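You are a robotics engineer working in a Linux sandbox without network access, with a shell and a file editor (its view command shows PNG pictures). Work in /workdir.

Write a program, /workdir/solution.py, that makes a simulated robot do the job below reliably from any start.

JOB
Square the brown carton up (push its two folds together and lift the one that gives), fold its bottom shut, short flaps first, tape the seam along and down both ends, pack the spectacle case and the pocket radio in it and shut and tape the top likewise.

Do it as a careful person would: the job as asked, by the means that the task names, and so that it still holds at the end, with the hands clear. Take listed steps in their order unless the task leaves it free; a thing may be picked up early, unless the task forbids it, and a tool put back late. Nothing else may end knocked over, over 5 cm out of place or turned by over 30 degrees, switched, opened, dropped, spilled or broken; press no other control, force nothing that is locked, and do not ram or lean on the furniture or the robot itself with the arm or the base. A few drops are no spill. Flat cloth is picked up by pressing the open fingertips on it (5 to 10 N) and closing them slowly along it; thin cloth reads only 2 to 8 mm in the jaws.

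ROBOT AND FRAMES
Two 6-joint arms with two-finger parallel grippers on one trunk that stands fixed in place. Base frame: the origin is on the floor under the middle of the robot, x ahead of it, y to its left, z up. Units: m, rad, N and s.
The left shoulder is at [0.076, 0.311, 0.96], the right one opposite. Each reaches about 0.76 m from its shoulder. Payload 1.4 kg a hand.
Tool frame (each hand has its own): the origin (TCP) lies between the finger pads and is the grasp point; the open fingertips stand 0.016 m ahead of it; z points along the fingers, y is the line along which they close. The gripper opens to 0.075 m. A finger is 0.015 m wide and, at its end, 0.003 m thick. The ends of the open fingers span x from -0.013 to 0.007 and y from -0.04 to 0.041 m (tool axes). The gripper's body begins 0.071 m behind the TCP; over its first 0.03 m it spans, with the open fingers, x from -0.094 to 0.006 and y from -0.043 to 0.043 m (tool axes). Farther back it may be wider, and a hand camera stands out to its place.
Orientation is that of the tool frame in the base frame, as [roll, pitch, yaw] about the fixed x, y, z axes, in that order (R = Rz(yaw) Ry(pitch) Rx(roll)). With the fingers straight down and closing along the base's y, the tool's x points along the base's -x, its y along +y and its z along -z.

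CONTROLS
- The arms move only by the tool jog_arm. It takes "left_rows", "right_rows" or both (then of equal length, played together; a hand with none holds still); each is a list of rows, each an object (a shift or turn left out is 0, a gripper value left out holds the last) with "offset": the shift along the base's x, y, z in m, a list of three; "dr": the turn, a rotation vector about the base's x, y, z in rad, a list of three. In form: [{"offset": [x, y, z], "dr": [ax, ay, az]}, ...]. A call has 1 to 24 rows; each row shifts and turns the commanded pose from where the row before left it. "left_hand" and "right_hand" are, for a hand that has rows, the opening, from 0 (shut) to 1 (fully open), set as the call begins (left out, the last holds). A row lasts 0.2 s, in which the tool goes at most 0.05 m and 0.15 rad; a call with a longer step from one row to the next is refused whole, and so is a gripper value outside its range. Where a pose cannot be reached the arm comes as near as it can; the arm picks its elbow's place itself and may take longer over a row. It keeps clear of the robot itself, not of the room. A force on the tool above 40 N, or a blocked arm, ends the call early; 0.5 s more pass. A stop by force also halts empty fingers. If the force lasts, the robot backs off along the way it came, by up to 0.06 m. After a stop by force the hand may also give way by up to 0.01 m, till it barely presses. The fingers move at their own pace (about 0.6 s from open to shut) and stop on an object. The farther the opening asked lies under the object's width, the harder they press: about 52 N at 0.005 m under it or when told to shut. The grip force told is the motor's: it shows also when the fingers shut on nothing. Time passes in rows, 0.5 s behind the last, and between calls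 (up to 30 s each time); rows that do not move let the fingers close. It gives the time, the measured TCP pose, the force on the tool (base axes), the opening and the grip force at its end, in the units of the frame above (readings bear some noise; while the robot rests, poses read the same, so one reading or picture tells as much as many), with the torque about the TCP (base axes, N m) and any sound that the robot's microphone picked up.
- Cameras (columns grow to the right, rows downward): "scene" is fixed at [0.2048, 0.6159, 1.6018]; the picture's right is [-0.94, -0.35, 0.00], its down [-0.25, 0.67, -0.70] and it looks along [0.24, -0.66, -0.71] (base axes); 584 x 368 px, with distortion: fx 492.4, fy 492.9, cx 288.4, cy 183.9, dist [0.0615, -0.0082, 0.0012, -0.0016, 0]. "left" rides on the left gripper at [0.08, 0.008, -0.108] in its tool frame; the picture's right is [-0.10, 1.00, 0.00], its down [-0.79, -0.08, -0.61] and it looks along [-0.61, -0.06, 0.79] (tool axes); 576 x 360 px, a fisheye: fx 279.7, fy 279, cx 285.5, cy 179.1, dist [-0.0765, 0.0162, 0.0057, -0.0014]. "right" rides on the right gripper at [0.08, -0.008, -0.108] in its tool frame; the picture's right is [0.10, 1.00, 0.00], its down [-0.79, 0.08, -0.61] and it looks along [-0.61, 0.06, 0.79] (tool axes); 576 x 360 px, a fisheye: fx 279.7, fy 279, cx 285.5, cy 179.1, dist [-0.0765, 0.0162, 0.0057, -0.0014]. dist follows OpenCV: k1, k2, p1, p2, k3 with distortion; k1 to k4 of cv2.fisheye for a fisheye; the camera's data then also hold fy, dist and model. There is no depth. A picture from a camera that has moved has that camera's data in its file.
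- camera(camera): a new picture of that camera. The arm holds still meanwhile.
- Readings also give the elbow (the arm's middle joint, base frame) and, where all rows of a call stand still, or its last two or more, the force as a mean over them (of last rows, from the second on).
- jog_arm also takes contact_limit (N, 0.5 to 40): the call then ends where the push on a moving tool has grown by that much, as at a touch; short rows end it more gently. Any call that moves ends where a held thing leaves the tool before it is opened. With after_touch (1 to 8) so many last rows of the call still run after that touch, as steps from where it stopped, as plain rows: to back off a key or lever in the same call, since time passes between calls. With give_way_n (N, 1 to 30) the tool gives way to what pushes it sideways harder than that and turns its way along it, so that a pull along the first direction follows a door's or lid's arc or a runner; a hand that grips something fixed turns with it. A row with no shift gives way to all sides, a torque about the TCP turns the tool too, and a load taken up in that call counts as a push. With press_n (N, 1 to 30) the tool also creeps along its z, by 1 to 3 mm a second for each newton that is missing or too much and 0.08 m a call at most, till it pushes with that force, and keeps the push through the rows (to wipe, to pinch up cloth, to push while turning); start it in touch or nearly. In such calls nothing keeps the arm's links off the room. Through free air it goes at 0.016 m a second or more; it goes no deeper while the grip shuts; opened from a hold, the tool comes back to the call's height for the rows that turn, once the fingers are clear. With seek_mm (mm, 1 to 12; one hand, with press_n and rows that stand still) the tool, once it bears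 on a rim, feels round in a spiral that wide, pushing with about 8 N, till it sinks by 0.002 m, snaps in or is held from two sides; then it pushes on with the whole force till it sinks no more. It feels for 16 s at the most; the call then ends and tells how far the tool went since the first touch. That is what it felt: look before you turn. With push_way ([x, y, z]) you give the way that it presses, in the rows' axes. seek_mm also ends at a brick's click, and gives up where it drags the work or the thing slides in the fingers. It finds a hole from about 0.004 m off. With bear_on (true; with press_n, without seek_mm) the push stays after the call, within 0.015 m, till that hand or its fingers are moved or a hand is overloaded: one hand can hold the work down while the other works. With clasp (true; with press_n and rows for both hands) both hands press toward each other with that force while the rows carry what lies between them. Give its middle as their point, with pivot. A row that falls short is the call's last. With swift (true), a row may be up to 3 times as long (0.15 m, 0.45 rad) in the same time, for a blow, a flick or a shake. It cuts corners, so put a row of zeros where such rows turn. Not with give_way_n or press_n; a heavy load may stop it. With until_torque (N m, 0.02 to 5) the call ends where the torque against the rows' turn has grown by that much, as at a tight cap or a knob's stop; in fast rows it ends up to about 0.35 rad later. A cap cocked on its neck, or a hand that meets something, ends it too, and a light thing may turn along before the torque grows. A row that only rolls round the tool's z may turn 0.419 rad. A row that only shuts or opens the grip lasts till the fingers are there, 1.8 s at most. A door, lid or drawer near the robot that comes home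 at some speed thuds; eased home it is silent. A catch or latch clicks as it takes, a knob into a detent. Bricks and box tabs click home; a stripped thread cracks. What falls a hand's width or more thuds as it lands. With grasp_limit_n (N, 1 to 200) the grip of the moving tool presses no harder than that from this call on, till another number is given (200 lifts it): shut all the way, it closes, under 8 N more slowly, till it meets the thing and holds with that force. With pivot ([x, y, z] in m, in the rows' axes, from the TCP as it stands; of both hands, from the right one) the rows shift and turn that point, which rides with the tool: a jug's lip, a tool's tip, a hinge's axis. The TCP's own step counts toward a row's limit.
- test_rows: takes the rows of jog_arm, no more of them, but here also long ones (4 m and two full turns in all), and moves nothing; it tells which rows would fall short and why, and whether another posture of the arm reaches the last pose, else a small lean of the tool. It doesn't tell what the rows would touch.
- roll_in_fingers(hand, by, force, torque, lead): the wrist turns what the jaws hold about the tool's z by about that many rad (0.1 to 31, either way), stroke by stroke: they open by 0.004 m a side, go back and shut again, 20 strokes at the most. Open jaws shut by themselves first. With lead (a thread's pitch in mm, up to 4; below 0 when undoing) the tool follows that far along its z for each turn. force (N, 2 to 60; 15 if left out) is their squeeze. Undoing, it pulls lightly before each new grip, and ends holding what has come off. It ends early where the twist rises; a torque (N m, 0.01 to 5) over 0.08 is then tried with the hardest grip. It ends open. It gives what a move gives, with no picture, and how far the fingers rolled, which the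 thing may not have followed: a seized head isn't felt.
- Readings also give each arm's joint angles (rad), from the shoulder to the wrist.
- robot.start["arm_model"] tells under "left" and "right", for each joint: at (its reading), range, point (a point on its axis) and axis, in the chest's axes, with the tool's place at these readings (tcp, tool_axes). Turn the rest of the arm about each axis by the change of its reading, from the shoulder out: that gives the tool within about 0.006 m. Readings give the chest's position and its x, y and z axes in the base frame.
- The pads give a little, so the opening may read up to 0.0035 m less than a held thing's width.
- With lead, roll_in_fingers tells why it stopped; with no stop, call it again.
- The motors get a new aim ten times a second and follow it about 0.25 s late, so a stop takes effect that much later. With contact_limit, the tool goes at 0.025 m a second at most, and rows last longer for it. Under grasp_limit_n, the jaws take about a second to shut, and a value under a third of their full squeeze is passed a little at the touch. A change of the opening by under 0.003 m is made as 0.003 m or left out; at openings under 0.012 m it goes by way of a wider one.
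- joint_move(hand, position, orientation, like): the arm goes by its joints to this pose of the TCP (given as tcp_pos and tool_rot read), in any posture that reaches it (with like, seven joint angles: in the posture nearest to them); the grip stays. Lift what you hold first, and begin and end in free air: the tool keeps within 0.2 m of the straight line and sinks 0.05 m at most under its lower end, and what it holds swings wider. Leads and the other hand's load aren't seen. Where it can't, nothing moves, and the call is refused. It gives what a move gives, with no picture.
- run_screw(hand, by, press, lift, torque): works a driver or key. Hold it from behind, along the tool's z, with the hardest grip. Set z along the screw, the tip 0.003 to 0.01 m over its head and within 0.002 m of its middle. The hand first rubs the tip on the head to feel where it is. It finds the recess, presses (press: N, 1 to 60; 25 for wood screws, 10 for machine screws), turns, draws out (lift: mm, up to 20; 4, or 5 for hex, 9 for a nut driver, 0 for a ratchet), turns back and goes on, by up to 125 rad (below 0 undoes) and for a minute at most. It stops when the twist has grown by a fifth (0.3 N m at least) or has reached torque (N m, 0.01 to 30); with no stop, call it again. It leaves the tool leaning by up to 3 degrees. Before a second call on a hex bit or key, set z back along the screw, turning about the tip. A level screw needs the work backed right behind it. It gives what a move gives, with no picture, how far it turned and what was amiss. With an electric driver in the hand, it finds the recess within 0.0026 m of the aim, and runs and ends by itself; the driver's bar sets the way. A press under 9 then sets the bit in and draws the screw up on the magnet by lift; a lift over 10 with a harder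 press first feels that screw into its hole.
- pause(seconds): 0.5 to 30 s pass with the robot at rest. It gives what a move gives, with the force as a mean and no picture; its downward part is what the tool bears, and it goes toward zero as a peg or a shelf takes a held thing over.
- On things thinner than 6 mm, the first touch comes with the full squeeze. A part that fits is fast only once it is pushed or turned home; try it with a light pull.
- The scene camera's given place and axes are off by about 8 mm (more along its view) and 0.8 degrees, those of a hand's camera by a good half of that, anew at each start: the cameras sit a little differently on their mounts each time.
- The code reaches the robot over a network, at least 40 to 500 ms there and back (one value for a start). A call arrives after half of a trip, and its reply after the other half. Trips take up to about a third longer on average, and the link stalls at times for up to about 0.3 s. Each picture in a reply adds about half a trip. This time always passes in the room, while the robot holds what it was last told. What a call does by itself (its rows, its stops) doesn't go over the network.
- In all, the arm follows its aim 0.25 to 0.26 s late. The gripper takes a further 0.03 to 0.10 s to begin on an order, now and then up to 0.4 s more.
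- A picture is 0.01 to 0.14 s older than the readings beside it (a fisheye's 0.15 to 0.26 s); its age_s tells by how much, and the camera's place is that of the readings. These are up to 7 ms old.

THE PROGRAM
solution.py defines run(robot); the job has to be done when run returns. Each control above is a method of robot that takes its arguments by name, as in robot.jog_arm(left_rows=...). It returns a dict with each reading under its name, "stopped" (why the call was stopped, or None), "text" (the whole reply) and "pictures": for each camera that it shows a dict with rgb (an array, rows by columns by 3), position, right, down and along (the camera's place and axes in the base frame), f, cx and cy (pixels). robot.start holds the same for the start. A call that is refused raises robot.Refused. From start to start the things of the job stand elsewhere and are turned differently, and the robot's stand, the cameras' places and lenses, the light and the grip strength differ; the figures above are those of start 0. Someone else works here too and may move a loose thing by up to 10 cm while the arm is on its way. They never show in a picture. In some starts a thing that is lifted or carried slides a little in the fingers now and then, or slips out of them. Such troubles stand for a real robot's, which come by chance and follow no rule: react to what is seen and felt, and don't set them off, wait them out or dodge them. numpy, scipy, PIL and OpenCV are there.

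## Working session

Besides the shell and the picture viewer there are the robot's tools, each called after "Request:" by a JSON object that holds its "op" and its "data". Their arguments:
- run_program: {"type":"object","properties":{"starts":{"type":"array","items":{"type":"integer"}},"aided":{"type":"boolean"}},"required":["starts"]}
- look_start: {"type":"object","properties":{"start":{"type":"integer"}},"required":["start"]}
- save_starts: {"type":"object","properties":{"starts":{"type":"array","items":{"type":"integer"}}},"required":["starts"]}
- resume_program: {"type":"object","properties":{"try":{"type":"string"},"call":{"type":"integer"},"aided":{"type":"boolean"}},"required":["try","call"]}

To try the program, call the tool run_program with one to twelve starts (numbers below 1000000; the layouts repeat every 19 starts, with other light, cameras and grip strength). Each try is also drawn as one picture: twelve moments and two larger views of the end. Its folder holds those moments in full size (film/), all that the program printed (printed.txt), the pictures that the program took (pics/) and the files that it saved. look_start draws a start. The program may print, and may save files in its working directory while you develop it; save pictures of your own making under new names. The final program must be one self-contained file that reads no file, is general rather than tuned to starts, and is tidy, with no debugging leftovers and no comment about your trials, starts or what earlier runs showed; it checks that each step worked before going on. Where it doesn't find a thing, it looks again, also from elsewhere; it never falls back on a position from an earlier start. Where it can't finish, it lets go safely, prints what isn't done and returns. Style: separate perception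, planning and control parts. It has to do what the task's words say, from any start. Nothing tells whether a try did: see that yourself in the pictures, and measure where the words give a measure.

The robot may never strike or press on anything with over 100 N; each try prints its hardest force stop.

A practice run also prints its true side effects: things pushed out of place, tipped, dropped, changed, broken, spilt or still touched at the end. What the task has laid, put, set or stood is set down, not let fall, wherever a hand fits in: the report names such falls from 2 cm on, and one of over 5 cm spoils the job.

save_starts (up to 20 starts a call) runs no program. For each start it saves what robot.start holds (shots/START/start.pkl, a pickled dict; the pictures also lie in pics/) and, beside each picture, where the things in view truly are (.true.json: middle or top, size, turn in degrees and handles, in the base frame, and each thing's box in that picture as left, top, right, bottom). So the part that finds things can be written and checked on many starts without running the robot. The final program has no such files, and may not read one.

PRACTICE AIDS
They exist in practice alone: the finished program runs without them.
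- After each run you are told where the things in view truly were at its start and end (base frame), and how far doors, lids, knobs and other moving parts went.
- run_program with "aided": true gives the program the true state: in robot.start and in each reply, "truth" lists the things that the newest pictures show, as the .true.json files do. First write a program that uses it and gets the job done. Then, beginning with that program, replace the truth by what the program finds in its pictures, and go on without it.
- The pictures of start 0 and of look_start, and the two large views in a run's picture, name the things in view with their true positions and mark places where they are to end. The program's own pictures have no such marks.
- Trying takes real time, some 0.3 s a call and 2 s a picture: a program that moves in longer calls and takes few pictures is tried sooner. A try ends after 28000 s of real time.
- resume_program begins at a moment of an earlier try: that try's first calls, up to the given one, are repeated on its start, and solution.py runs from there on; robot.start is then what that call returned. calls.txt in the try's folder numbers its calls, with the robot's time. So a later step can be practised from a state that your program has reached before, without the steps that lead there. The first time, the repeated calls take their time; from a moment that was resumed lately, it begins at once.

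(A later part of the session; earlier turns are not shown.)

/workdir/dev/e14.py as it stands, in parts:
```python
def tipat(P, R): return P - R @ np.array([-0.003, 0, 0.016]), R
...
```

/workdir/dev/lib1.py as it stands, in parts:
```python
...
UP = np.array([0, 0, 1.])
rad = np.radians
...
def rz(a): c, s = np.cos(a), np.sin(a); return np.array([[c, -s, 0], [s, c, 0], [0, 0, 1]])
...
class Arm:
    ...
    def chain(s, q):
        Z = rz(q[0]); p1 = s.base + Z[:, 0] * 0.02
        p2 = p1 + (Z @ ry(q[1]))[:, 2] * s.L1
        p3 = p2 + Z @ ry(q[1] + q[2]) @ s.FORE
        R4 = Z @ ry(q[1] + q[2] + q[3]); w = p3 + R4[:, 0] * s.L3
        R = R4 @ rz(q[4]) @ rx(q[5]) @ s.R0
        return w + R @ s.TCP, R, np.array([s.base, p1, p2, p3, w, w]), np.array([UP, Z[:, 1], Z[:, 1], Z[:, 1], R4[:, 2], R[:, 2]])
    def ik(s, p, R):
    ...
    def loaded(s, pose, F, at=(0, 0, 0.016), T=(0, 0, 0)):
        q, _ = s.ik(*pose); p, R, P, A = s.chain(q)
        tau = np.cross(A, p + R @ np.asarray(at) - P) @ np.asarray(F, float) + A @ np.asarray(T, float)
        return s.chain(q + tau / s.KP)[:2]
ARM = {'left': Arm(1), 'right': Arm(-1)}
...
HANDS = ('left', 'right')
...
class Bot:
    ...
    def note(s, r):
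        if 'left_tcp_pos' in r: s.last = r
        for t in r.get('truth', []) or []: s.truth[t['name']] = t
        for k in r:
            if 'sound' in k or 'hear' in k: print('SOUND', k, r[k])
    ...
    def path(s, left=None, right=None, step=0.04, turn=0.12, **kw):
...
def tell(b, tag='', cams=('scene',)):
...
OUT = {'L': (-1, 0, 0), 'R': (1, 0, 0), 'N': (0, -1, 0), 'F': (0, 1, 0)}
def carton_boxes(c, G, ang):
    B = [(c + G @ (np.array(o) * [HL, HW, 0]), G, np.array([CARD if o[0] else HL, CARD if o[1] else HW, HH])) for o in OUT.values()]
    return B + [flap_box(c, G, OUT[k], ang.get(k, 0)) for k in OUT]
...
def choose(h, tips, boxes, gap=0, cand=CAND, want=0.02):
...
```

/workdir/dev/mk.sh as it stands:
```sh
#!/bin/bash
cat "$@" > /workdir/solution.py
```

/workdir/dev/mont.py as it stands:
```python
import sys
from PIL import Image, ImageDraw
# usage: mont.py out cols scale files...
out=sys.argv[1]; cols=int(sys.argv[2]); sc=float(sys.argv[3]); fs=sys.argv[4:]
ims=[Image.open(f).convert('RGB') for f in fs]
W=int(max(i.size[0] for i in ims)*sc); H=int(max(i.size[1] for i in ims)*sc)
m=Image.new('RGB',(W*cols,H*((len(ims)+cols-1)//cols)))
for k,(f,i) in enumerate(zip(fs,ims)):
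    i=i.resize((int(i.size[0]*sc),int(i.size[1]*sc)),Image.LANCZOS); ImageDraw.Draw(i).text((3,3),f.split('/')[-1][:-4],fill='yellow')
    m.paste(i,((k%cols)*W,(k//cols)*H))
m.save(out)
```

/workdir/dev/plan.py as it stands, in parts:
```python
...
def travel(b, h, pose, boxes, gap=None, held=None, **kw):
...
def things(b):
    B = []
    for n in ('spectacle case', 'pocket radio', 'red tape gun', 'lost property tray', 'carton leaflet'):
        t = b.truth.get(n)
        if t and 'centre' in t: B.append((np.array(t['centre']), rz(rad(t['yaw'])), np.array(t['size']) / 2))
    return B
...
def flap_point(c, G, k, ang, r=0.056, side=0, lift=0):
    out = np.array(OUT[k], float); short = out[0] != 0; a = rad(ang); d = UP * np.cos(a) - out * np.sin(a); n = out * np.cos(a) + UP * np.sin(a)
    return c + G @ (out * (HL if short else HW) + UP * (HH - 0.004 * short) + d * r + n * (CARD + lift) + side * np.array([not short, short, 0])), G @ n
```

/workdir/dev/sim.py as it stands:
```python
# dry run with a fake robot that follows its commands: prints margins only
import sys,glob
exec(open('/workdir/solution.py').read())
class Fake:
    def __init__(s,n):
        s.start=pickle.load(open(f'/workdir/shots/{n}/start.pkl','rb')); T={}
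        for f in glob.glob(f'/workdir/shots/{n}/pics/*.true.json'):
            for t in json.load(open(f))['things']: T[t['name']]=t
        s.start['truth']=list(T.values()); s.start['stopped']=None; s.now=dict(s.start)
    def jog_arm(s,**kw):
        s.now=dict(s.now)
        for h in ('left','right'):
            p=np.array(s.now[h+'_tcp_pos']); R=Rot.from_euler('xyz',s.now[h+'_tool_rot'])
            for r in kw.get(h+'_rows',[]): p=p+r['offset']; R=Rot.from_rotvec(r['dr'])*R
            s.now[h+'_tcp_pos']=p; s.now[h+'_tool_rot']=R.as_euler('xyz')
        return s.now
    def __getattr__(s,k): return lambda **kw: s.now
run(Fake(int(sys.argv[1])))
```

View /workdir/pics/m.png

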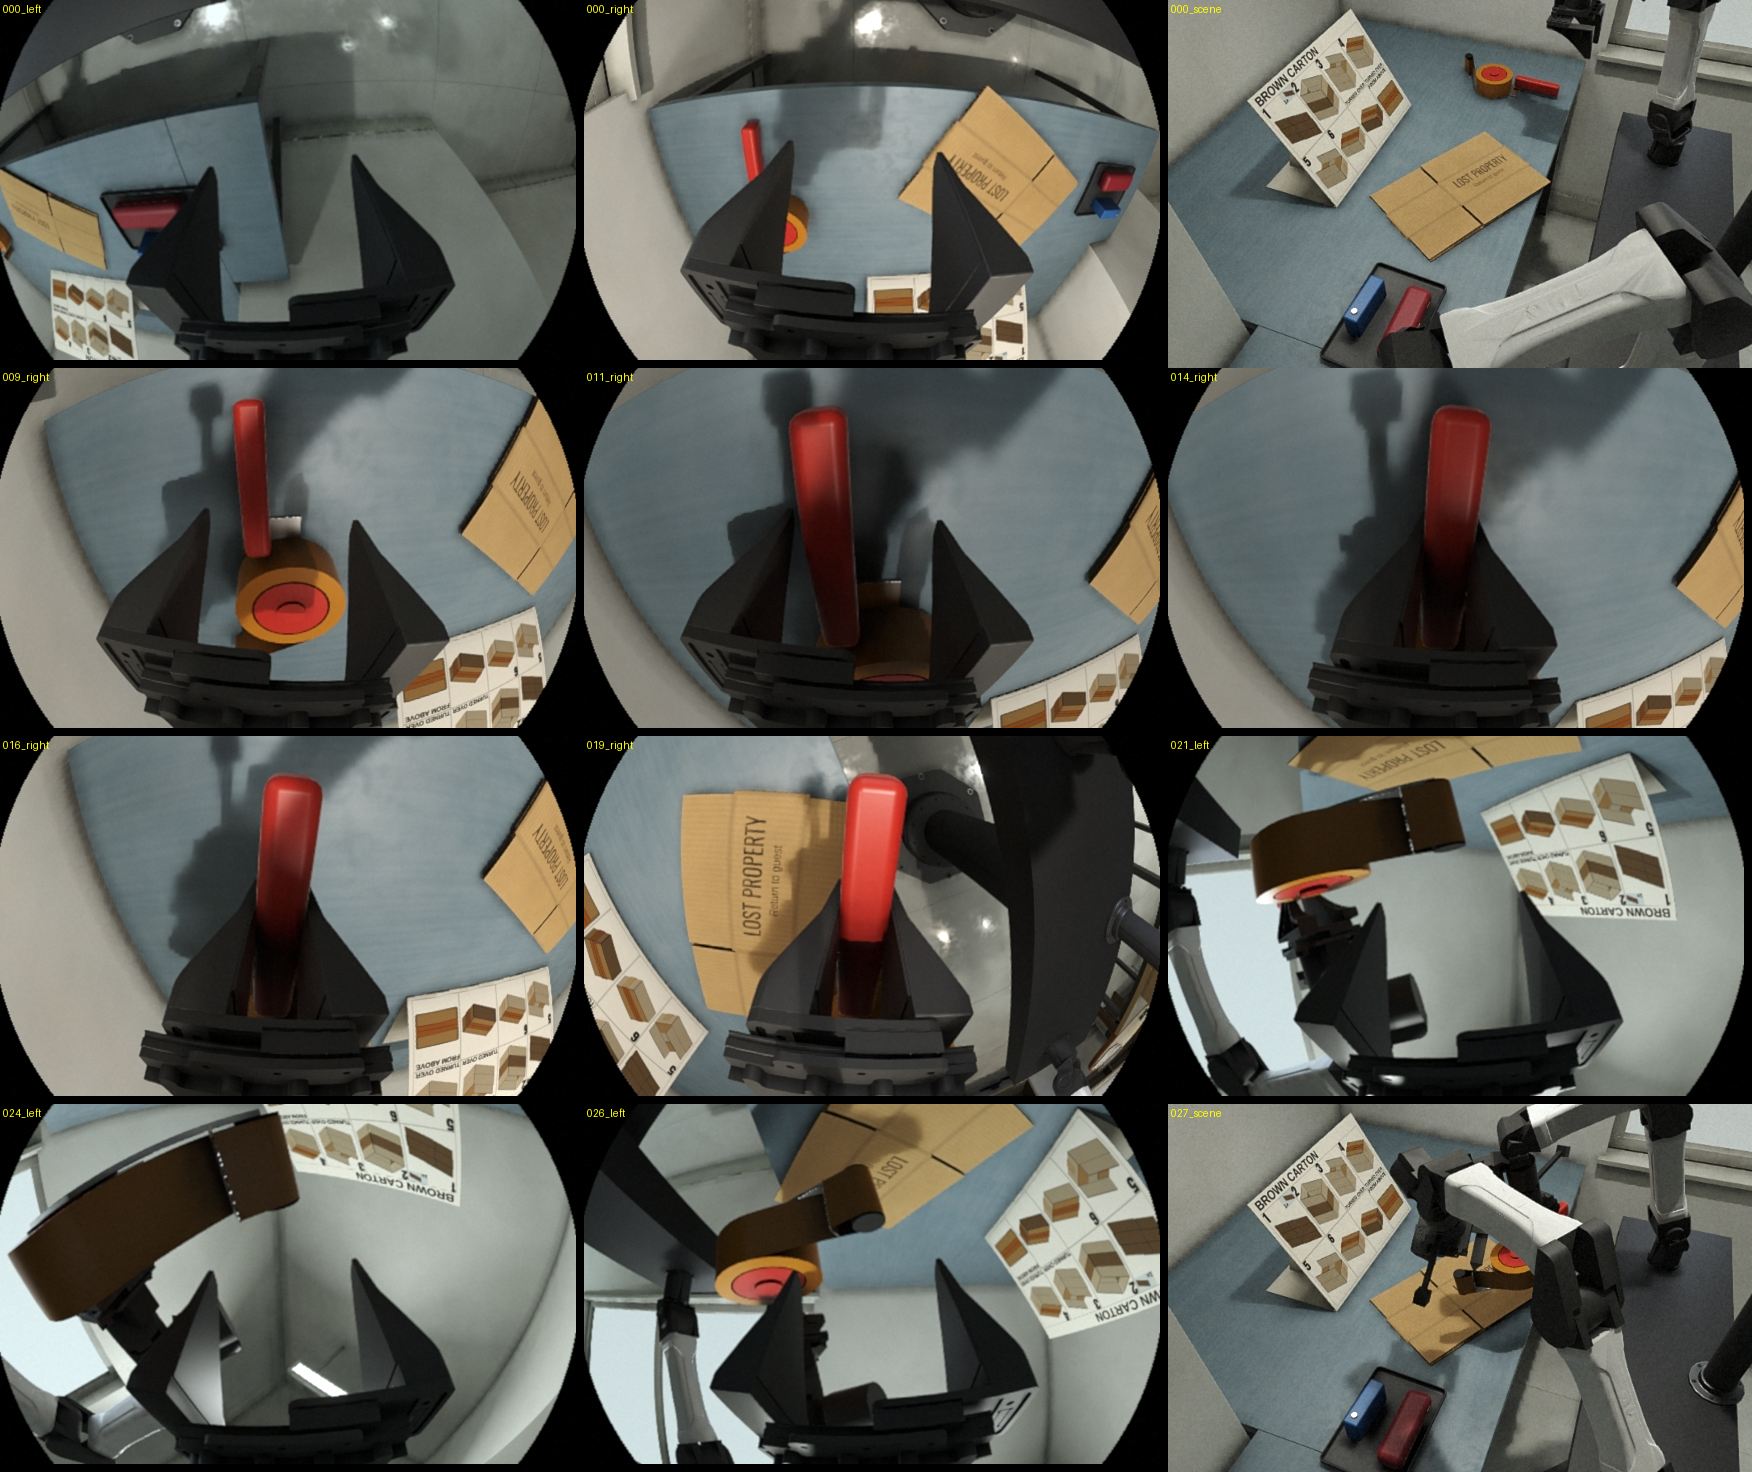

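```bash
cd /workdir; tail -40 runs/007_start8/solution.py; cat runs/007_start8/printed.txt | cut -c1-250 | tail -30; python dev/mont.py pics/m.png 3 1.0 runs/007_start8/pics/{028,033,035,037,039,042}_scene.png runs/007_start8/pics/043_left.png runs/007_start8/pics/044_right.png runs/002_start0/pics/{004,007,009,012}_right.png
```

```text
            p = np.asarray(p, float)
            rows[h].append({'offset': (p - p0).tolist(), 'dr': logr(R @ R0.T).tolist()}); p0, R0 = p, R
    N = len(next(iter(rows.values())))
    for i in range(0, N, 24):
        r = b.r.jog_arm(**{h + '_rows': v[i:i + 24] for h, v in rows.items()}, **kw); b.note(r)
        short = [k + ': ' + str(r[k]) for k in r if 'out of reach' in k]
        if r['stopped'] or short:
            print('STOP', r['stopped'], short)
            for h in T: b.cmd[h] = b.pose(h)
            return r
    for h, L in T.items(): b.cmd[h] = (np.asarray(L[-1][0], float), L[-1][1])
    return r
def tipped(p, R, d=0.016): return np.asarray(p, float) - d * R[:, 2], R
def run(robot):
    b = Bot(robot)
    for name,(la,ra) in (('over/ramp',(0,20)),('vert/vert',(18,5)),('over/over',(0,-1))):
        c = b.truth['brown carton']; C = np.array(c['centre']); C[2]=0.735
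        u = rz(np.radians(c['yaw']))[:,0]; up=np.array([0,0,1.]); f=np.cross(up,u)
        Lf = C - 0.110*u; Cr = C+0.110*u; Rf = Cr+0.15*u
        RL = frame(-up+0.5*f+np.tan(np.radians(la))*u, x=-f)
        if ra==20:
            RR = frame(-up+0.3*f-np.tan(np.radians(ra))*u, x=-u)
        elif ra==5:
            RR = frame(-up+0.3*f-np.tan(np.radians(ra))*u, x=-u)
        else: RR = frame(-up+0.3*f, x=-f)
        print(name, b.ok('left',*tipped(Lf,RL)), b.ok('right',*tipped(Rf,RR)))
        b.go(left=tipped(Lf-0.03*u+0.06*up,RL), right=tipped(Rf+0.03*u+0.06*up,RR), left_hand=0, right_hand=0)
        b.go(left=tipped(Lf-0.03*u-0.005*up,RL), right=tipped(Rf+0.03*u-0.005*up,RR), step=0.015)
        d=0.075
        b.go(left=tipped(Lf+d*0.8*u-0.012*up,RL), right=tipped(Rf-d*u-0.005*up,RR), step=0.008)
        s=tell(b,f'push',('scene',))
        for h in (0.012,0.025,0.04):
            b.go(right=tipped(Rf-d*u+h*up,RR), step=0.004)
            s=tell(b,f'lift{h}',('scene',))
            if s['brown carton back wall']['now']<170: break
        if s['brown carton back wall']['now']<170: break
        b.go(left=tipped(Lf-0.03*u+0.0*up,RL), right=tipped(Rf+0.03*u+0.0*up,RR), step=0.01)
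        b.go(left=tipped(Lf-0.03*u+0.06*up,RL), right=tipped(Rf+0.03*u+0.06*up,RR))
        tell(b,'off')
    tell(b,'',('left','right'))
over/ramp (np.True_, array([0.42, 0.75, 1.79, 0.17, 1.73, 0.34]), np.float64(0.0)) (np.True_, array([-0.12,  0.7 ,  2.06,  0.12,  1.22,  1.5 ]), np.float64(0.0))
[push] t=8 c=[0.485, 0.046, 0.737] yaw=-89.0 tilt=0 lw=2 lbf=0 ltf=0 rbf=-0 kw=178 fbf=0 ftf=0 kbf=0 ktf=0 F [-4.8, 14.1, 10.5] [-2.6, -11.5, 9.1]
[lift0.012] t=10 c=[0.484, 0.046, 0.737] yaw=-90.0 tilt=0 lw=2 lbf=0 ltf=0 rbf=-0 kw=178 fbf=0 ftf=0 kbf=0 ktf=0 F [-2.3, 12.0, 9.9] [1.5, -9.2, -2.9]
[lift0.025] t=12 c=[0.483, 0.046, 0.74] yaw=-90.0 tilt=2 lw=2 lbf=0 ltf=0 rbf=-0 kw=178 fbf=0 ftf=0 kbf=0 ktf=0 F [-1.7, 12.8, 9.5] [0.7, -10.4, -1.3]
[lift0.04] t=13 c=[0.482, 0.046, 0.744] yaw=-91.0 tilt=4 lw=2 lbf=0 ltf=0 rbf=-0 kw=178 fbf=0 ftf=0 kbf=0 ktf=0 F [-2.0, 12.3, 8.5] [2.4, -7.7, -2.7]
[off] t=17 c=[0.48, 0.044, 0.737] yaw=-92.0 tilt=0 lw=2 lbf=0 ltf=0 fbf=-0 ftf=-0 rbf=-0 kw=178 kbf=0 ktf=0 F [-0.5, -0.3, -1.1] [-0.4, -0.7, 0.4]
vert/vert (np.True_, array([ 0.22,  0.71,  1.94, -0.01,  1.38,  0.31]), np.float64(0.0)) (np.True_, array([0.08, 0.64, 2.06, 0.14, 1.52, 1.68]), np.float64(0.0))
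[push] t=24 c=[0.487, 0.071, 0.737] yaw=-92.0 tilt=0 lw=2 lbf=0 rbf=-0 kw=178 ltf=0 fbf=0 ktf=0 kbf=0 ftf=0 F [-8.7, 15.8, 19.8] [-4.8, -10.3, 9.2]
[lift0.012] t=25 c=[0.486, 0.071, 0.737] yaw=-93.0 tilt=0 lw=2 lbf=0 rbf=-0 kw=178 ltf=0 fbf=0 ktf=0 kbf=0 ftf=0 F [-9.2, 15.9, 20.9] [2.9, -9.3, -2.4]
[lift0.025] t=27 c=[0.485, 0.071, 0.74] yaw=-93.0 tilt=2 lw=2 lbf=0 rbf=-0 kw=178 ltf=0 fbf=0 ktf=0 kbf=0 ftf=0 F [-7.4, 15.4, 21.9] [0.8, -7.9, -0.1]
[lift0.04] t=28 c=[0.484, 0.071, 0.745] yaw=-94.0 tilt=4 lw=2 lbf=0 rbf=-0 kw=178 ltf=0 fbf=0 ktf=0 kbf=0 ftf=0 F [-6.6, 15.4, 19.9] [3.7, -8.3, -2.0]
[off] t=32 c=[0.484, 0.06, 0.737] yaw=-93.0 tilt=0 lw=2 lbf=0 ltf=0 fbf=-0 rbf=-0 kw=178 ftf=0 ktf=0 kbf=0 F [0.2, -0.1, -1.4] [-0.8, -0.5, -2.1]
over/over (np.True_, array([0.32, 0.72, 1.86, 0.12, 1.69, 0.24]), np.float64(0.0)) (np.True_, array([0.25, 0.74, 1.76, 0.36, 1.66, 0.29]), np.float64(0.0))
[push] t=41 c=[0.489, 0.076, 0.737] yaw=-95.0 tilt=0 lw=2 ltf=0 lbf=0 rbf=-0 kw=178 fbf=0 kbf=0 ktf=0 F [0.1, 5.4, 8.3] [-1.3, -9.9, 4.9]
[lift0.012] t=43 c=[0.486, 0.078, 0.737] yaw=-97.0 tilt=0 lw=2 ltf=0 lbf=0 rbf=-0 kw=178 fbf=0 kbf=0 ktf=0 F [-0.1, 6.3, 7.0] [-1.6, -8.2, 0.5]
[lift0.025] t=44 c=[0.485, 0.079, 0.739] yaw=-98.0 tilt=1 lw=2 ltf=0 lbf=0 rbf=-0 kw=178 fbf=0 kbf=0 ktf=0 F [-2.1, 7.2, 12.0] [-1.6, -8.9, -2.0]
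[lift0.04] t=46 c=[0.486, 0.08, 0.744] yaw=-98.0 tilt=4 lw=2 ltf=0 lbf=0 rbf=-0 kw=178 fbf=0 kbf=0 ktf=0 F [-1.0, 7.3, 13.1] [0.5, -7.3, -2.0]
[off] t=50 c=[0.48, 0.102, 0.737] yaw=-99.0 tilt=0 lw=2 lbf=0 ltf=0 fbf=0 kw=178 ktf=0 rbf=-0 kbf=0 F [-0.1, -1.3, -1.3] [-2.1, -1.1, -1.3]
[] t=50 c=[0.48, 0.102, 0.737] yaw=-99.0 tilt=0 lw=2 lbf=0 ltf=0 fbf=0 ftf=0 kw=178 ktf=0 rbf=-0 kbf=0 rw=2 rtf=0 F [-0.1, -1.3, -1.3] [-2.1, -1.1, -1.3]
```

View /workdir/pics/m.png

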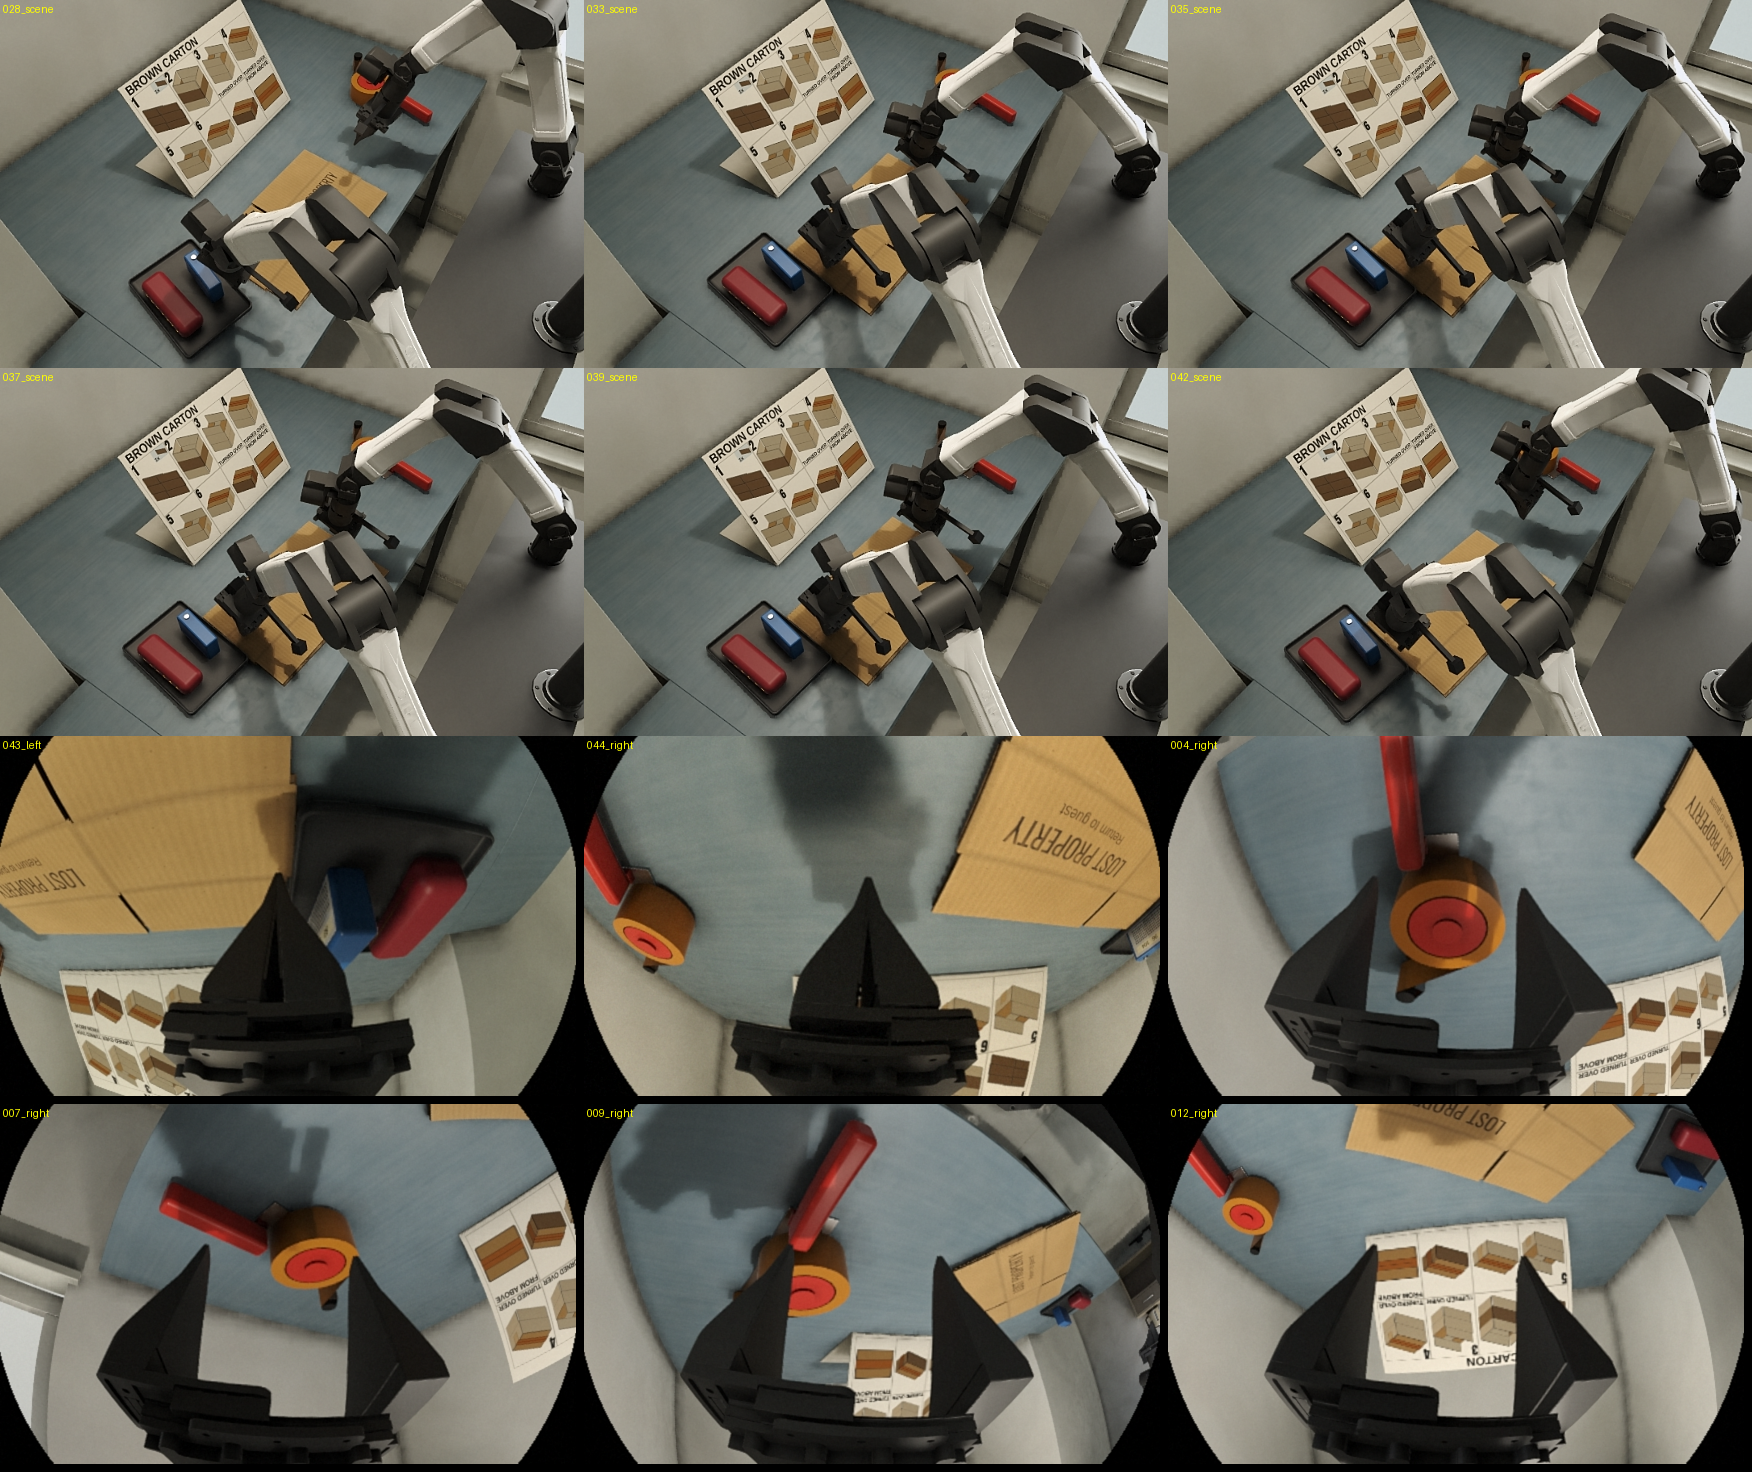

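```bash
cd /workdir; grep -l "    fetch_gun(b" runs/*/solution.py; cat dev/e3.py; cat dev/e4.py; for d in $(grep -l "    fetch_gun(b" runs/*/solution.py); do cat $(dirname $d)/printed.txt | cut -c1-250; ls $(dirname $d)/pics | grep png | tr '\n' ' '; done
```

```text
runs/010_start11/solution.py
def run(robot):
    b = Bot(robot)
    c = b.truth['brown carton']; C = np.array(c['centre']); C[2]=0.735
    u = rz(np.radians(c['yaw']))[:,0]; up=np.array([0,0,1.]); f=np.cross(up,u)
    Lf = C - 0.110*u; Cr = C+0.110*u; Rf = Cr+0.15*u
    RL = frame(-up+u, x=-f); RR = tool(c['yaw']+180, 33)
    b.go(left=tipped(Lf-0.03*u+0.06*up,RL), right=tipped(Rf+0.03*u+0.06*up,RR), left_hand=0, right_hand=0)
    b.go(left=tipped(Lf-0.02*u-0.005*up,RL), right=tipped(Rf+0.02*u-0.005*up,RR), step=0.015)
    F=15
    b.go(left=forced(b,'left',tipped(Lf+0.002*up,RL),F*u-4*up), right=forced(b,'right',tipped(Rf+0.004*up,RR),-F*u-2*up), step=0.008)
    def at(a):
        F=np.interp(a,[0,6,12,25,50],[15,15,9,4,2]); r=np.interp(a,[0,20,50],[0.15,0.15,0.125])
        R=tool(c['yaw']+180-np.interp(a,[10,60],[0,25]), np.interp(a,[10,60],[33,60]))
        d=np.cos(np.radians(a))*u+np.sin(np.radians(a))*up
        return forced(b,'left',tipped(Lf+0.002*up,RL),F*u-3*up), forced(b,'right',tipped(Cr+r*d+0.004*up,R),-F*u)
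    def sweep(A):
        P=[at(a) for a in A]; path(b,left=[p[0] for p in P],right=[p[1] for p in P])
    sweep(np.linspace(0,12,9)); tell(b,'12')
    sweep(np.linspace(14,30,9)); tell(b,'30')
    sweep(np.linspace(33,60,9)); tell(b,'60')
    sweep(np.linspace(63,90,9)); tell(b,'90')
    sweep(np.linspace(87,50,9)); tell(b,'back50')
    b.note(robot.pause(seconds=10)); tell(b,'10s')
    sweep(np.linspace(55,120,14)); tell(b,'120')
    sweep(np.linspace(115,55,14)); tell(b,'back55')
    b.note(robot.pause(seconds=10)); tell(b,'10s',('scene','left','right'))
def run(robot):
    b = Bot(robot)
    c = b.truth['brown carton']; C = np.array(c['centre']); C[2]=0.747
    fetch_gun(b)
    s = rz(np.radians(-70))[:,0]; A = C + np.array([0.03,-0.21,0.012])
    move(b, right=gunpose(A+0.1*UP, s, 50)); b.show('over'); tell(b); print(b.truth['red tape gun'], gunpose(A+0.1*UP, s, 50)[0]+gunframe(s,50)@[0.075,0.018,0.008])
    t=b.look('left',[0.47,0.08,0.93],[0.62,-0.3,0.88]); print(b.ok('left',*t))
    move(b,left=tipped(C+[0.06,0.03,0.03],tool(-50,45)),left_hand=1)
    b.go(left=forced(b,'left',tipped(C+[0.06,0.03,0.0],tool(-50,45)),-8*UP),step=0.01)
    b.go(right=gunpose(A-0.02*UP, s, 50),step=0.01); b.show('touch'); tell(b,'touch',('scene','left'))
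    b.go(right=gunpose(A-0.02*UP-0.06*s, s, 50),step=0.01); b.show('pull'); tell(b,'pull',('scene','left'))
    b.go(right=gunpose(A-0.02*UP-0.12*s, s, 50),step=0.01); b.show('pull'); tell(b,'pull',('scene','left'))
    b.go(right=gunpose(A+0.08*UP-0.15*s, s, 50),step=0.01); b.show('raise'); tell(b,'raise',('scene','left'))
    b.go(right=gunpose(A+0.08*UP-0.15*s, s, 90),step=0.01); b.show('tilt'); tell(b,'tilt',('scene','left'))
    b.go(right=gunpose(A+0.12*UP-0.15*s, s, 90),step=0.01); b.show('away'); tell(b,'away',('scene','left'))
    print(b.last['text'])
[] t=14 c=[0.494, -0.051, 0.737] yaw=-87.0 tilt=0 kw=178 kbf=0 ktf=0 F [0.1, -0.8, -0.4] [-0.7, 1.0, -2.0]
{'name': 'red tape gun', 'centre': [0.495, -0.434, 0.764], 'size': [0.307, 0.125, 0.058], 'yaw': 70.0, 'tilt': 0, 'foot_top_z': [0.735, 0.793], 'handles': [[0.479, -0.527, 0.764]]}
grasp left p [0.2423 0.4849 0.9814] err [0. 0. 0.] [ 0.1  0.  -0. ] F [-0.4, 0.3, 1.0] gap 0.0751 q [-0.68  0.07  1.75  1.31  1.58 -0.68]
grasp right p [ 0.4863 -0.509   0.7602] err [0.8 0.1 4.2] [-0.1 -0.3 -0. ] F [-0.8, -0.2, 0.2] gap 0.0218 q [-0.65  1.18  0.97  1.09  1.24  1.25]
lifted left p [0.2423 0.4849 0.9814] err [0. 0. 0.] [ 0.1  0.  -0. ] F [0.8, -0.1, -0.2] gap 0.0751 q [-0.68  0.07  1.75  1.31  1.58 -0.68]
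lifted right p [ 0.4809 -0.5135  0.8351] err [ -4.6  -4.4 -20.9] [-2.1  2.1  0.3] F [-3.6, 3.8, -4.9] gap 0.0218 q [-0.65  1.08  0.85  1.32  1.29  1.25]
[] t=28 c=[0.494, -0.051, 0.737] yaw=-87.0 tilt=0 kw=178 kbf=0 ktf=0 F [0.8, -0.1, -0.2] [-3.6, 3.8, -4.9]
{'name': 'red tape gun', 'centre': [0.489, -0.439, 0.835], 'size': [0.307, 0.125, 0.058], 'yaw': 71.0, 'tilt': 3, 'foot_top_z': [0.796, 0.873], 'handles': [[0.474, -0.533, 0.839]]}
over left p [0.2423 0.4849 0.9814] err [0. 0. 0.] [ 0.1  0.  -0. ] F [-0.1, 0.2, 0.6] gap 0.0751 q [-0.68  0.07  1.75  1.31  1.58 -0.68]
over right p [ 0.486  -0.1509  1.0112] err [ -6.4  -0.1 -33.8] [0.  6.4 0.7] F [0.5, -0.4, -6.1] gap 0.0218 q [ 0.51 -0.    2.18 -0.21  1.92 -0.57]
[] t=36 c=[0.494, -0.051, 0.737] yaw=-87.0 tilt=0 kw=178 kbf=0 ktf=0 fbf=0 lw=2 lbf=0 ftf=0 ltf=0 F [-0.1, 0.2, 0.6] [0.5, -0.4, -6.1]
{'name': 'red tape gun', 'centre': [0.49, -0.21, 0.966], 'size': [0.307, 0.125, 0.058], 'yaw': -81.0, 'tilt': 82, 'foot_top_z': [0.804, 1.127], 'handles': [[0.475, -0.14, 1.028]]} [ 0.5061 -0.2118  0.9992]
(np.True_, array([ 0.54,  0.79,  1.14,  0.54,  1.13, -0.39]), np.float64(0.0))
touch left p [ 0.537 -0.006  0.761] err [ 32.2 -21.3  56.8] [-5.2 -7.2 -0.6] F [-4.1, 2.7, 11.6] gap 0.0747 q [ 0.52  0.96  1.45  0.04  1.32 -0.26]
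touch right p [ 0.4977 -0.151   0.9409] err [ 5.3 -0.2 15.9] [-0.2 -2.3 -0.3] F [-0.7, 0.6, 3.0] gap 0.0218 q [ 0.52  0.24  2.41 -0.84  1.97 -0.64]
[touch] t=47 c=[0.496, -0.053, 0.737] yaw=-87.0 tilt=0 ltf=0 lw=2 ftf=0 lbf=0 fbf=0 ktf=0 kw=178 kbf=0 F [-4.1, 2.7, 11.6] [-0.7, 0.6, 3.0]
pull left p [ 0.537 -0.006  0.761] err [ 32.2 -21.3  56.8] [-5.2 -7.2 -0.6] F [-4.1, 1.5, 12.3] gap 0.0747 q [ 0.52  0.96  1.44  0.04  1.32 -0.26]
pull right p [ 0.4762 -0.1005  0.9371] err [ 4.3 -6.1 12.1] [-2.1 -1.9 -0.9] F [-0.1, -1.9, 2.6] gap 0.0218 q [ 0.69  0.29  2.35 -0.78  2.15 -0.61]
[pull] t=50 c=[0.496, -0.053, 0.737] yaw=-87.0 tilt=0 ltf=0 lw=2 ftf=0 lbf=0 fbf=0 ktf=0 kw=178 kbf=0 F [-4.1, 1.5, 12.3] [-0.1, -1.9, 2.6]
pull left p [ 0.5371 -0.006   0.761 ] err [ 32.3 -21.3  56.8] [-5.2 -7.2 -0.6] F [-4.6, 2.4, 12.3] gap 0.0747 q [ 0.52  0.96  1.44  0.04  1.32 -0.26]
pull right p [ 0.4542 -0.046   0.936 ] err [ 2.8 -7.9 11. ] [-2.6 -1.7 -0.9] F [-0.4, -2.1, 2.4] gap 0.0218 q [ 0.85  0.35  2.24 -0.7   2.3  -0.56]
[pull] t=52 c=[0.496, -0.053, 0.737] yaw=-87.0 tilt=0 ltf=0 lw=2 ftf=0 lbf=0 fbf=0 ktf=0 kw=178 kbf=0 F [-4.6, 2.4, 12.3] [-0.4, -2.1, 2.4]
raise left p [ 0.5372 -0.0061  0.761 ] err [ 32.4 -21.4  56.8] [-5.2 -7.2 -0.6] F [-4.5, 1.9, 12.3] gap 0.0747 q [ 0.52  0.96  1.44  0.04  1.32 -0.26]
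raise right p [ 0.4363 -0.0097  0.9974] err [ -4.8   0.2 -27.6] [-1.1  3.7  1.1] F [-1.3, -1.3, -5.9] gap 0.0218 q [ 0.92  0.23  2.   -0.21  2.31 -0.42]
[raise] t=56 c=[0.497, -0.053, 0.737] yaw=-87.0 tilt=0 ltf=0 lw=2 ftf=-0 lbf=0 fbf=0 ktf=0 kw=178 kbf=0 F [-4.5, 1.9, 12.3] [-1.3, -1.3, -5.9]
tilt left p [ 0.5373 -0.0062  0.761 ] err [ 32.5 -21.5  56.8] [-5.2 -7.2 -0.6] F [-3.2, 2.8, 11.6] gap 0.0747 q [ 0.52  0.96  1.44  0.04  1.32 -0.26]
tilt right p [ 0.4803 -0.1518  1.0185] err [-10.9  -4.4 -36.5] [-1.8  6.6 -0.1] F [1.2, 0.7, -4.4] gap 0.0218 q [ 0.33 -0.05  2.09  0.    1.56  0.  ]
[tilt] t=61 c=[0.497, -0.053, 0.737] yaw=-87.0 tilt=0 ltf=0 lw=2 ftf=-0 lbf=0 fbf=0 ktf=0 kw=178 kbf=0 F [-3.2, 2.8, 11.6] [1.2, 0.7, -4.4]
away left p [ 0.5374 -0.0063  0.761 ] err [ 32.6 -21.6  56.8] [-5.3 -7.2 -0.6] F [-4.2, 2.7, 11.9] gap 0.0747 q [ 0.52  0.96  1.44  0.04  1.32 -0.26]
away right p [ 0.4815 -0.1504  1.0563] err [ -9.7  -3.  -38.7] [-1.8  6.4 -0.1] F [0.7, 0.3, -4.9] gap 0.0218 q [ 0.34 -0.07  1.96  0.15  1.56  0.  ]
[away] t=63 c=[0.497, -0.053, 0.737] yaw=-87.0 tilt=0 ltf=0 lw=2 ftf=-0 lbf=0 fbf=0 ktf=0 kw=178 kbf=0 F [-4.2, 2.7, 11.9] [0.7, 0.3, -4.9]
time: 63.4
left_tcp_pos: [0.5374, -0.0063, 0.761]
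left_tool_rot: [-3.116, 0.739, 2.288]
left_force: [-4.2, 2.7, 11.9]
left_ft_torque: [0.08, 0.01, 0.0]
left_finger_gap: 0.0747
left_grasp_force: 0.0
left_joint angles: [0.517, 0.96, 0.0, 1.445, 0.035, 1.321, -0.255]
left_elbow: [0.265, 0.1831, 1.111]
right_tcp_pos: [0.4815, -0.1504, 1.0563]
right_tool_rot: [3.123, 1.105, -2.811]
right_force: [0.7, 0.3, -4.9]
right_ft_torque: [0.09, -0.07, 0.02]
right_finger_gap: 0.0218
right_grasp_force: 55.1
right_joint angles: [0.335, -0.073, 0.0, 1.962, 0.148, 1.557, 0.003]
right_elbow: [0.061, -0.2999, 1.223]
right joints allow a turn about the tool's z of: [2.094, -2.094]
chest position: [-0.0003, 0.0, 0.9601]
chest axes: [[1.0, 0.0, 0.0002], [0.0, 1.0, 0.0], [-0.0002, 0.0, 1.0]]
000_left.png 000_right.png 000_scene.png 011_scene.png 019_scene.png 023_scene.png 028_scene.png 029_left.png 031_scene.png 032_left.png 034_scene.png 035_left.png 037_scene.png 038_left.png 040_scene.png 041_left.png 043_scene.png 044_left.png 
```

```bash
cd /workdir; python dev/mont.py pics/m.png 3 1.1 runs/010_start11/pics/{028_scene,029_left,031_scene,032_left,034_scene,035_left,037_scene,038_left,040_scene,041_left,043_scene,044_left}.png
```

```text
(no output)
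```

View /workdir/pics/m.png

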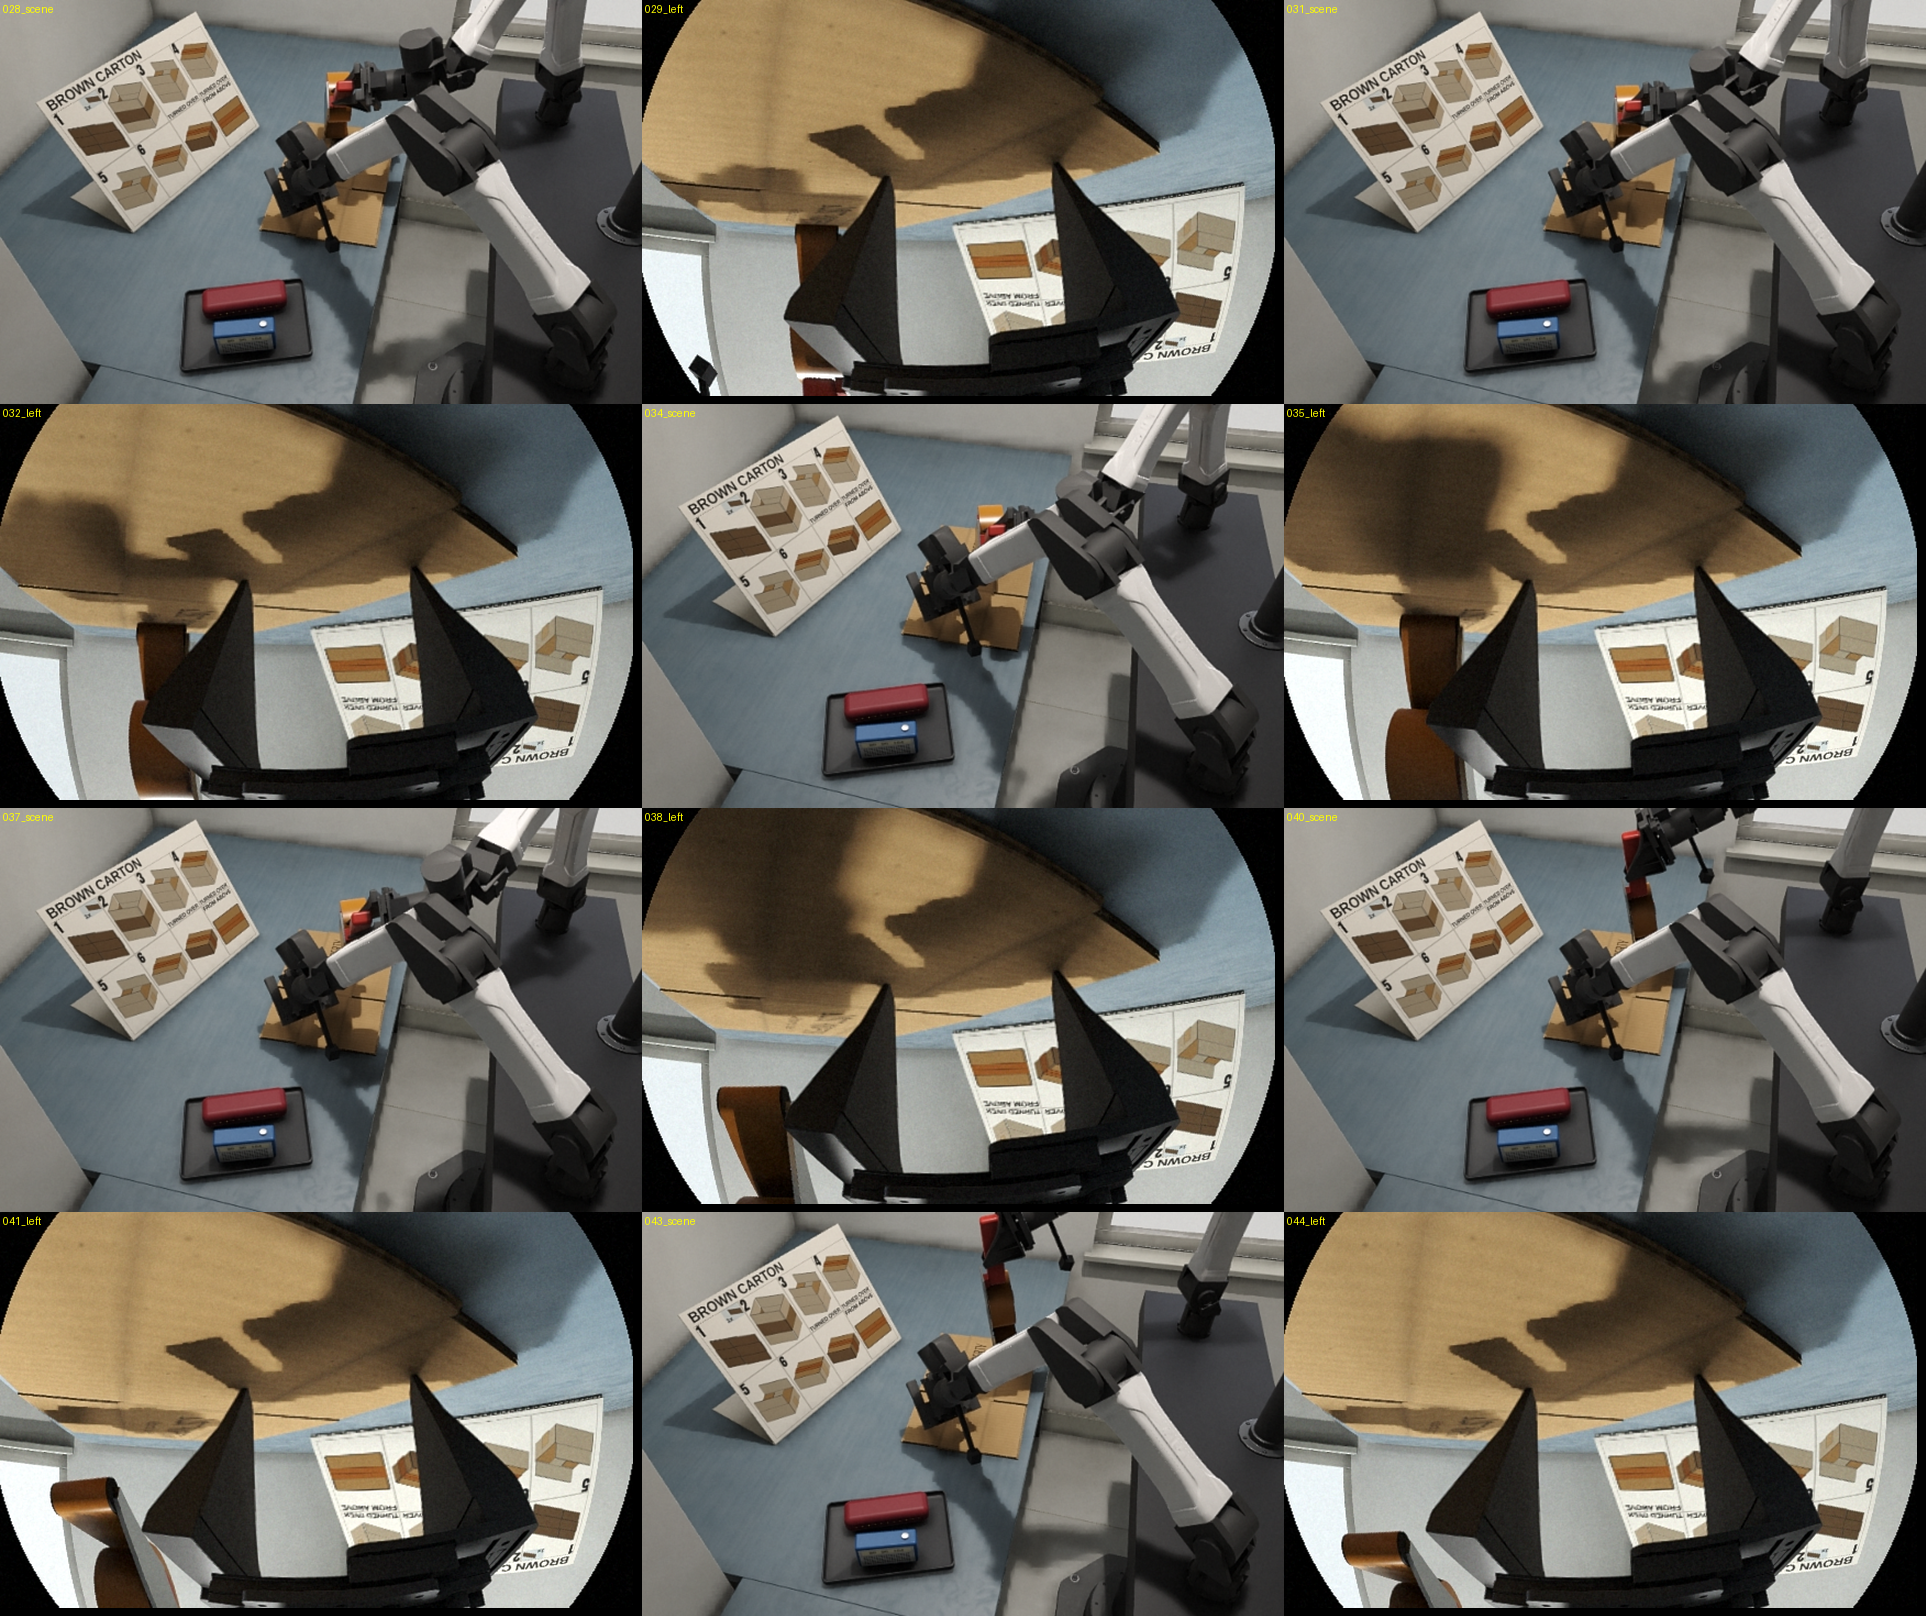

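```bash
cd /workdir/dev; cat > e15.py <<'E'
def track(b, at, AA, per=3, gain=0.8, bias=None, say=None, **kw):
    """at(a) -> {hand: (pose, force)}; integral action in joint space between calls"""
    bias = bias or {h: np.zeros(6) for h in HANDS}
    for a0, a1 in zip(AA, AA[1:]):
        P = {}
        for a in np.linspace(a0, a1, per + 1)[1:]:
            for h, (pose, F) in at(a).items():
                P.setdefault(h, []).append(ARM[h].chain(ARM[h].ik(*ARM[h].loaded(pose, F))[0] + bias[h])[:2])
        ok = b.path(**P, step=0.02, **kw); o = []
        for h, (pose, F) in at(a1).items():
            m = b.pose(h); e = ARM[h].ik(*pose)[0] - ARM[h].ik(*m)[0]
            bias[h] = np.clip(bias[h] + gain * e, -np.array([4, 4, 4, 10, 10, 10]) / 100, np.array([4, 4, 4, 10, 10, 10]) / 100)
            o += [h[0], (1000 * (m[0] + 0.016 * m[1][:, 2] - pose[0] - 0.016 * pose[1][:, 2])).round(0), b.last[h + '_force']]
        print('  a=%.0f' % a1, *o)
        if say and a1 in say: tell(b, '%.0f' % a1)
        if not ok: return None
    return bias
def fold_pair(b, c, G, kl, kr, top, ang0):
    AA = [0, 30, 60, 90, top]; R = {}
    def rr(a): return np.interp(a, [0, 60, 135], [0.06, 0.06, 0.052])
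    for h, k in (('left', kl), ('right', kr)):
        out = np.array(OUT[k], float); wall = (c - G @ out * (0.5 - 0.012), G, np.array([0.5, 0.5, 0.5]))
        R[h] = choose(h, [flap_point(c, G, k, a, rr(a), lift=0.004)[0] for a in AA], [carton_boxes(c, G, {**ang0, kl: a, kr: a}) + things(b) + [wall] for a in AA])
    for h, k in (('left', kl), ('right', kr)):
        travel(b, h, tipat(flap_point(c, G, k, 0, rr(0), lift=0.03)[0], R[h]), carton_boxes(c, G, ang0) + things(b), gap=0)
    def at(a):
        o = {}
        for h, k in (('left', kl), ('right', kr)):
            P, n = flap_point(c, G, k, max(a, 0), rr(a), lift=0.003 + 0.001 * max(0, -a))
            o[h] = tipat(P, R[h]), -np.interp(a, [-5, 5, 30], [0, 1.5, 3]) * n
        return o
    bias = track(b, at, [-27, -20, -8, 0, 8, 16, 25, 35, 45, 55, 65, 75, 85, 95, 105, 115, 125, top], say=(0, 25, 45, 65, 85, 105, 125, top))
    b.note(b.r.pause(seconds=5)); tell(b, 'held', ('scene', 'left', 'right'))
    b.path(**{h: [(at(a)[h][0][0] + 0.012 * UP, R[h]) for a in np.linspace(top, 60, 10)] for h in HANDS}); tell(b, 'released')
    b.note(b.r.pause(seconds=5)); tell(b, '5s', ('scene', 'left', 'right'))
def run(robot):
    b = Bot(robot); tell(b)
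    c, G = np.array([0.4215, -0.101, 0.856]), rz(rad(-61))
    fold_pair(b, c, G, 'L', 'R', 135, {})
E
./mk.sh lib1.py lib2.py plan.py e15.py; python sim.py 11 | grep -a -i -E "margin|error|route"
```

```text
choose left margin 0.42 clear 0.39 z [-0.13 -0.48 -0.87] x [ 0.68  0.6  -0.43]
choose right margin 0.14 clear -0.39 z [ 0.    0.64 -0.77] x [-0.5   0.66  0.56]Traceback (most recent call last):
  File "/workdir/dev/sim.py", line 18, in <module>
    run(Fake(int(sys.argv[1])))
    ~~~^^^^^^^^^^^^^^^^^^^^^^^^
  File "<string>", line 352, in run
  File "<string>", line 338, in fold_pair
NameError: name 'tipat' is not defined
```

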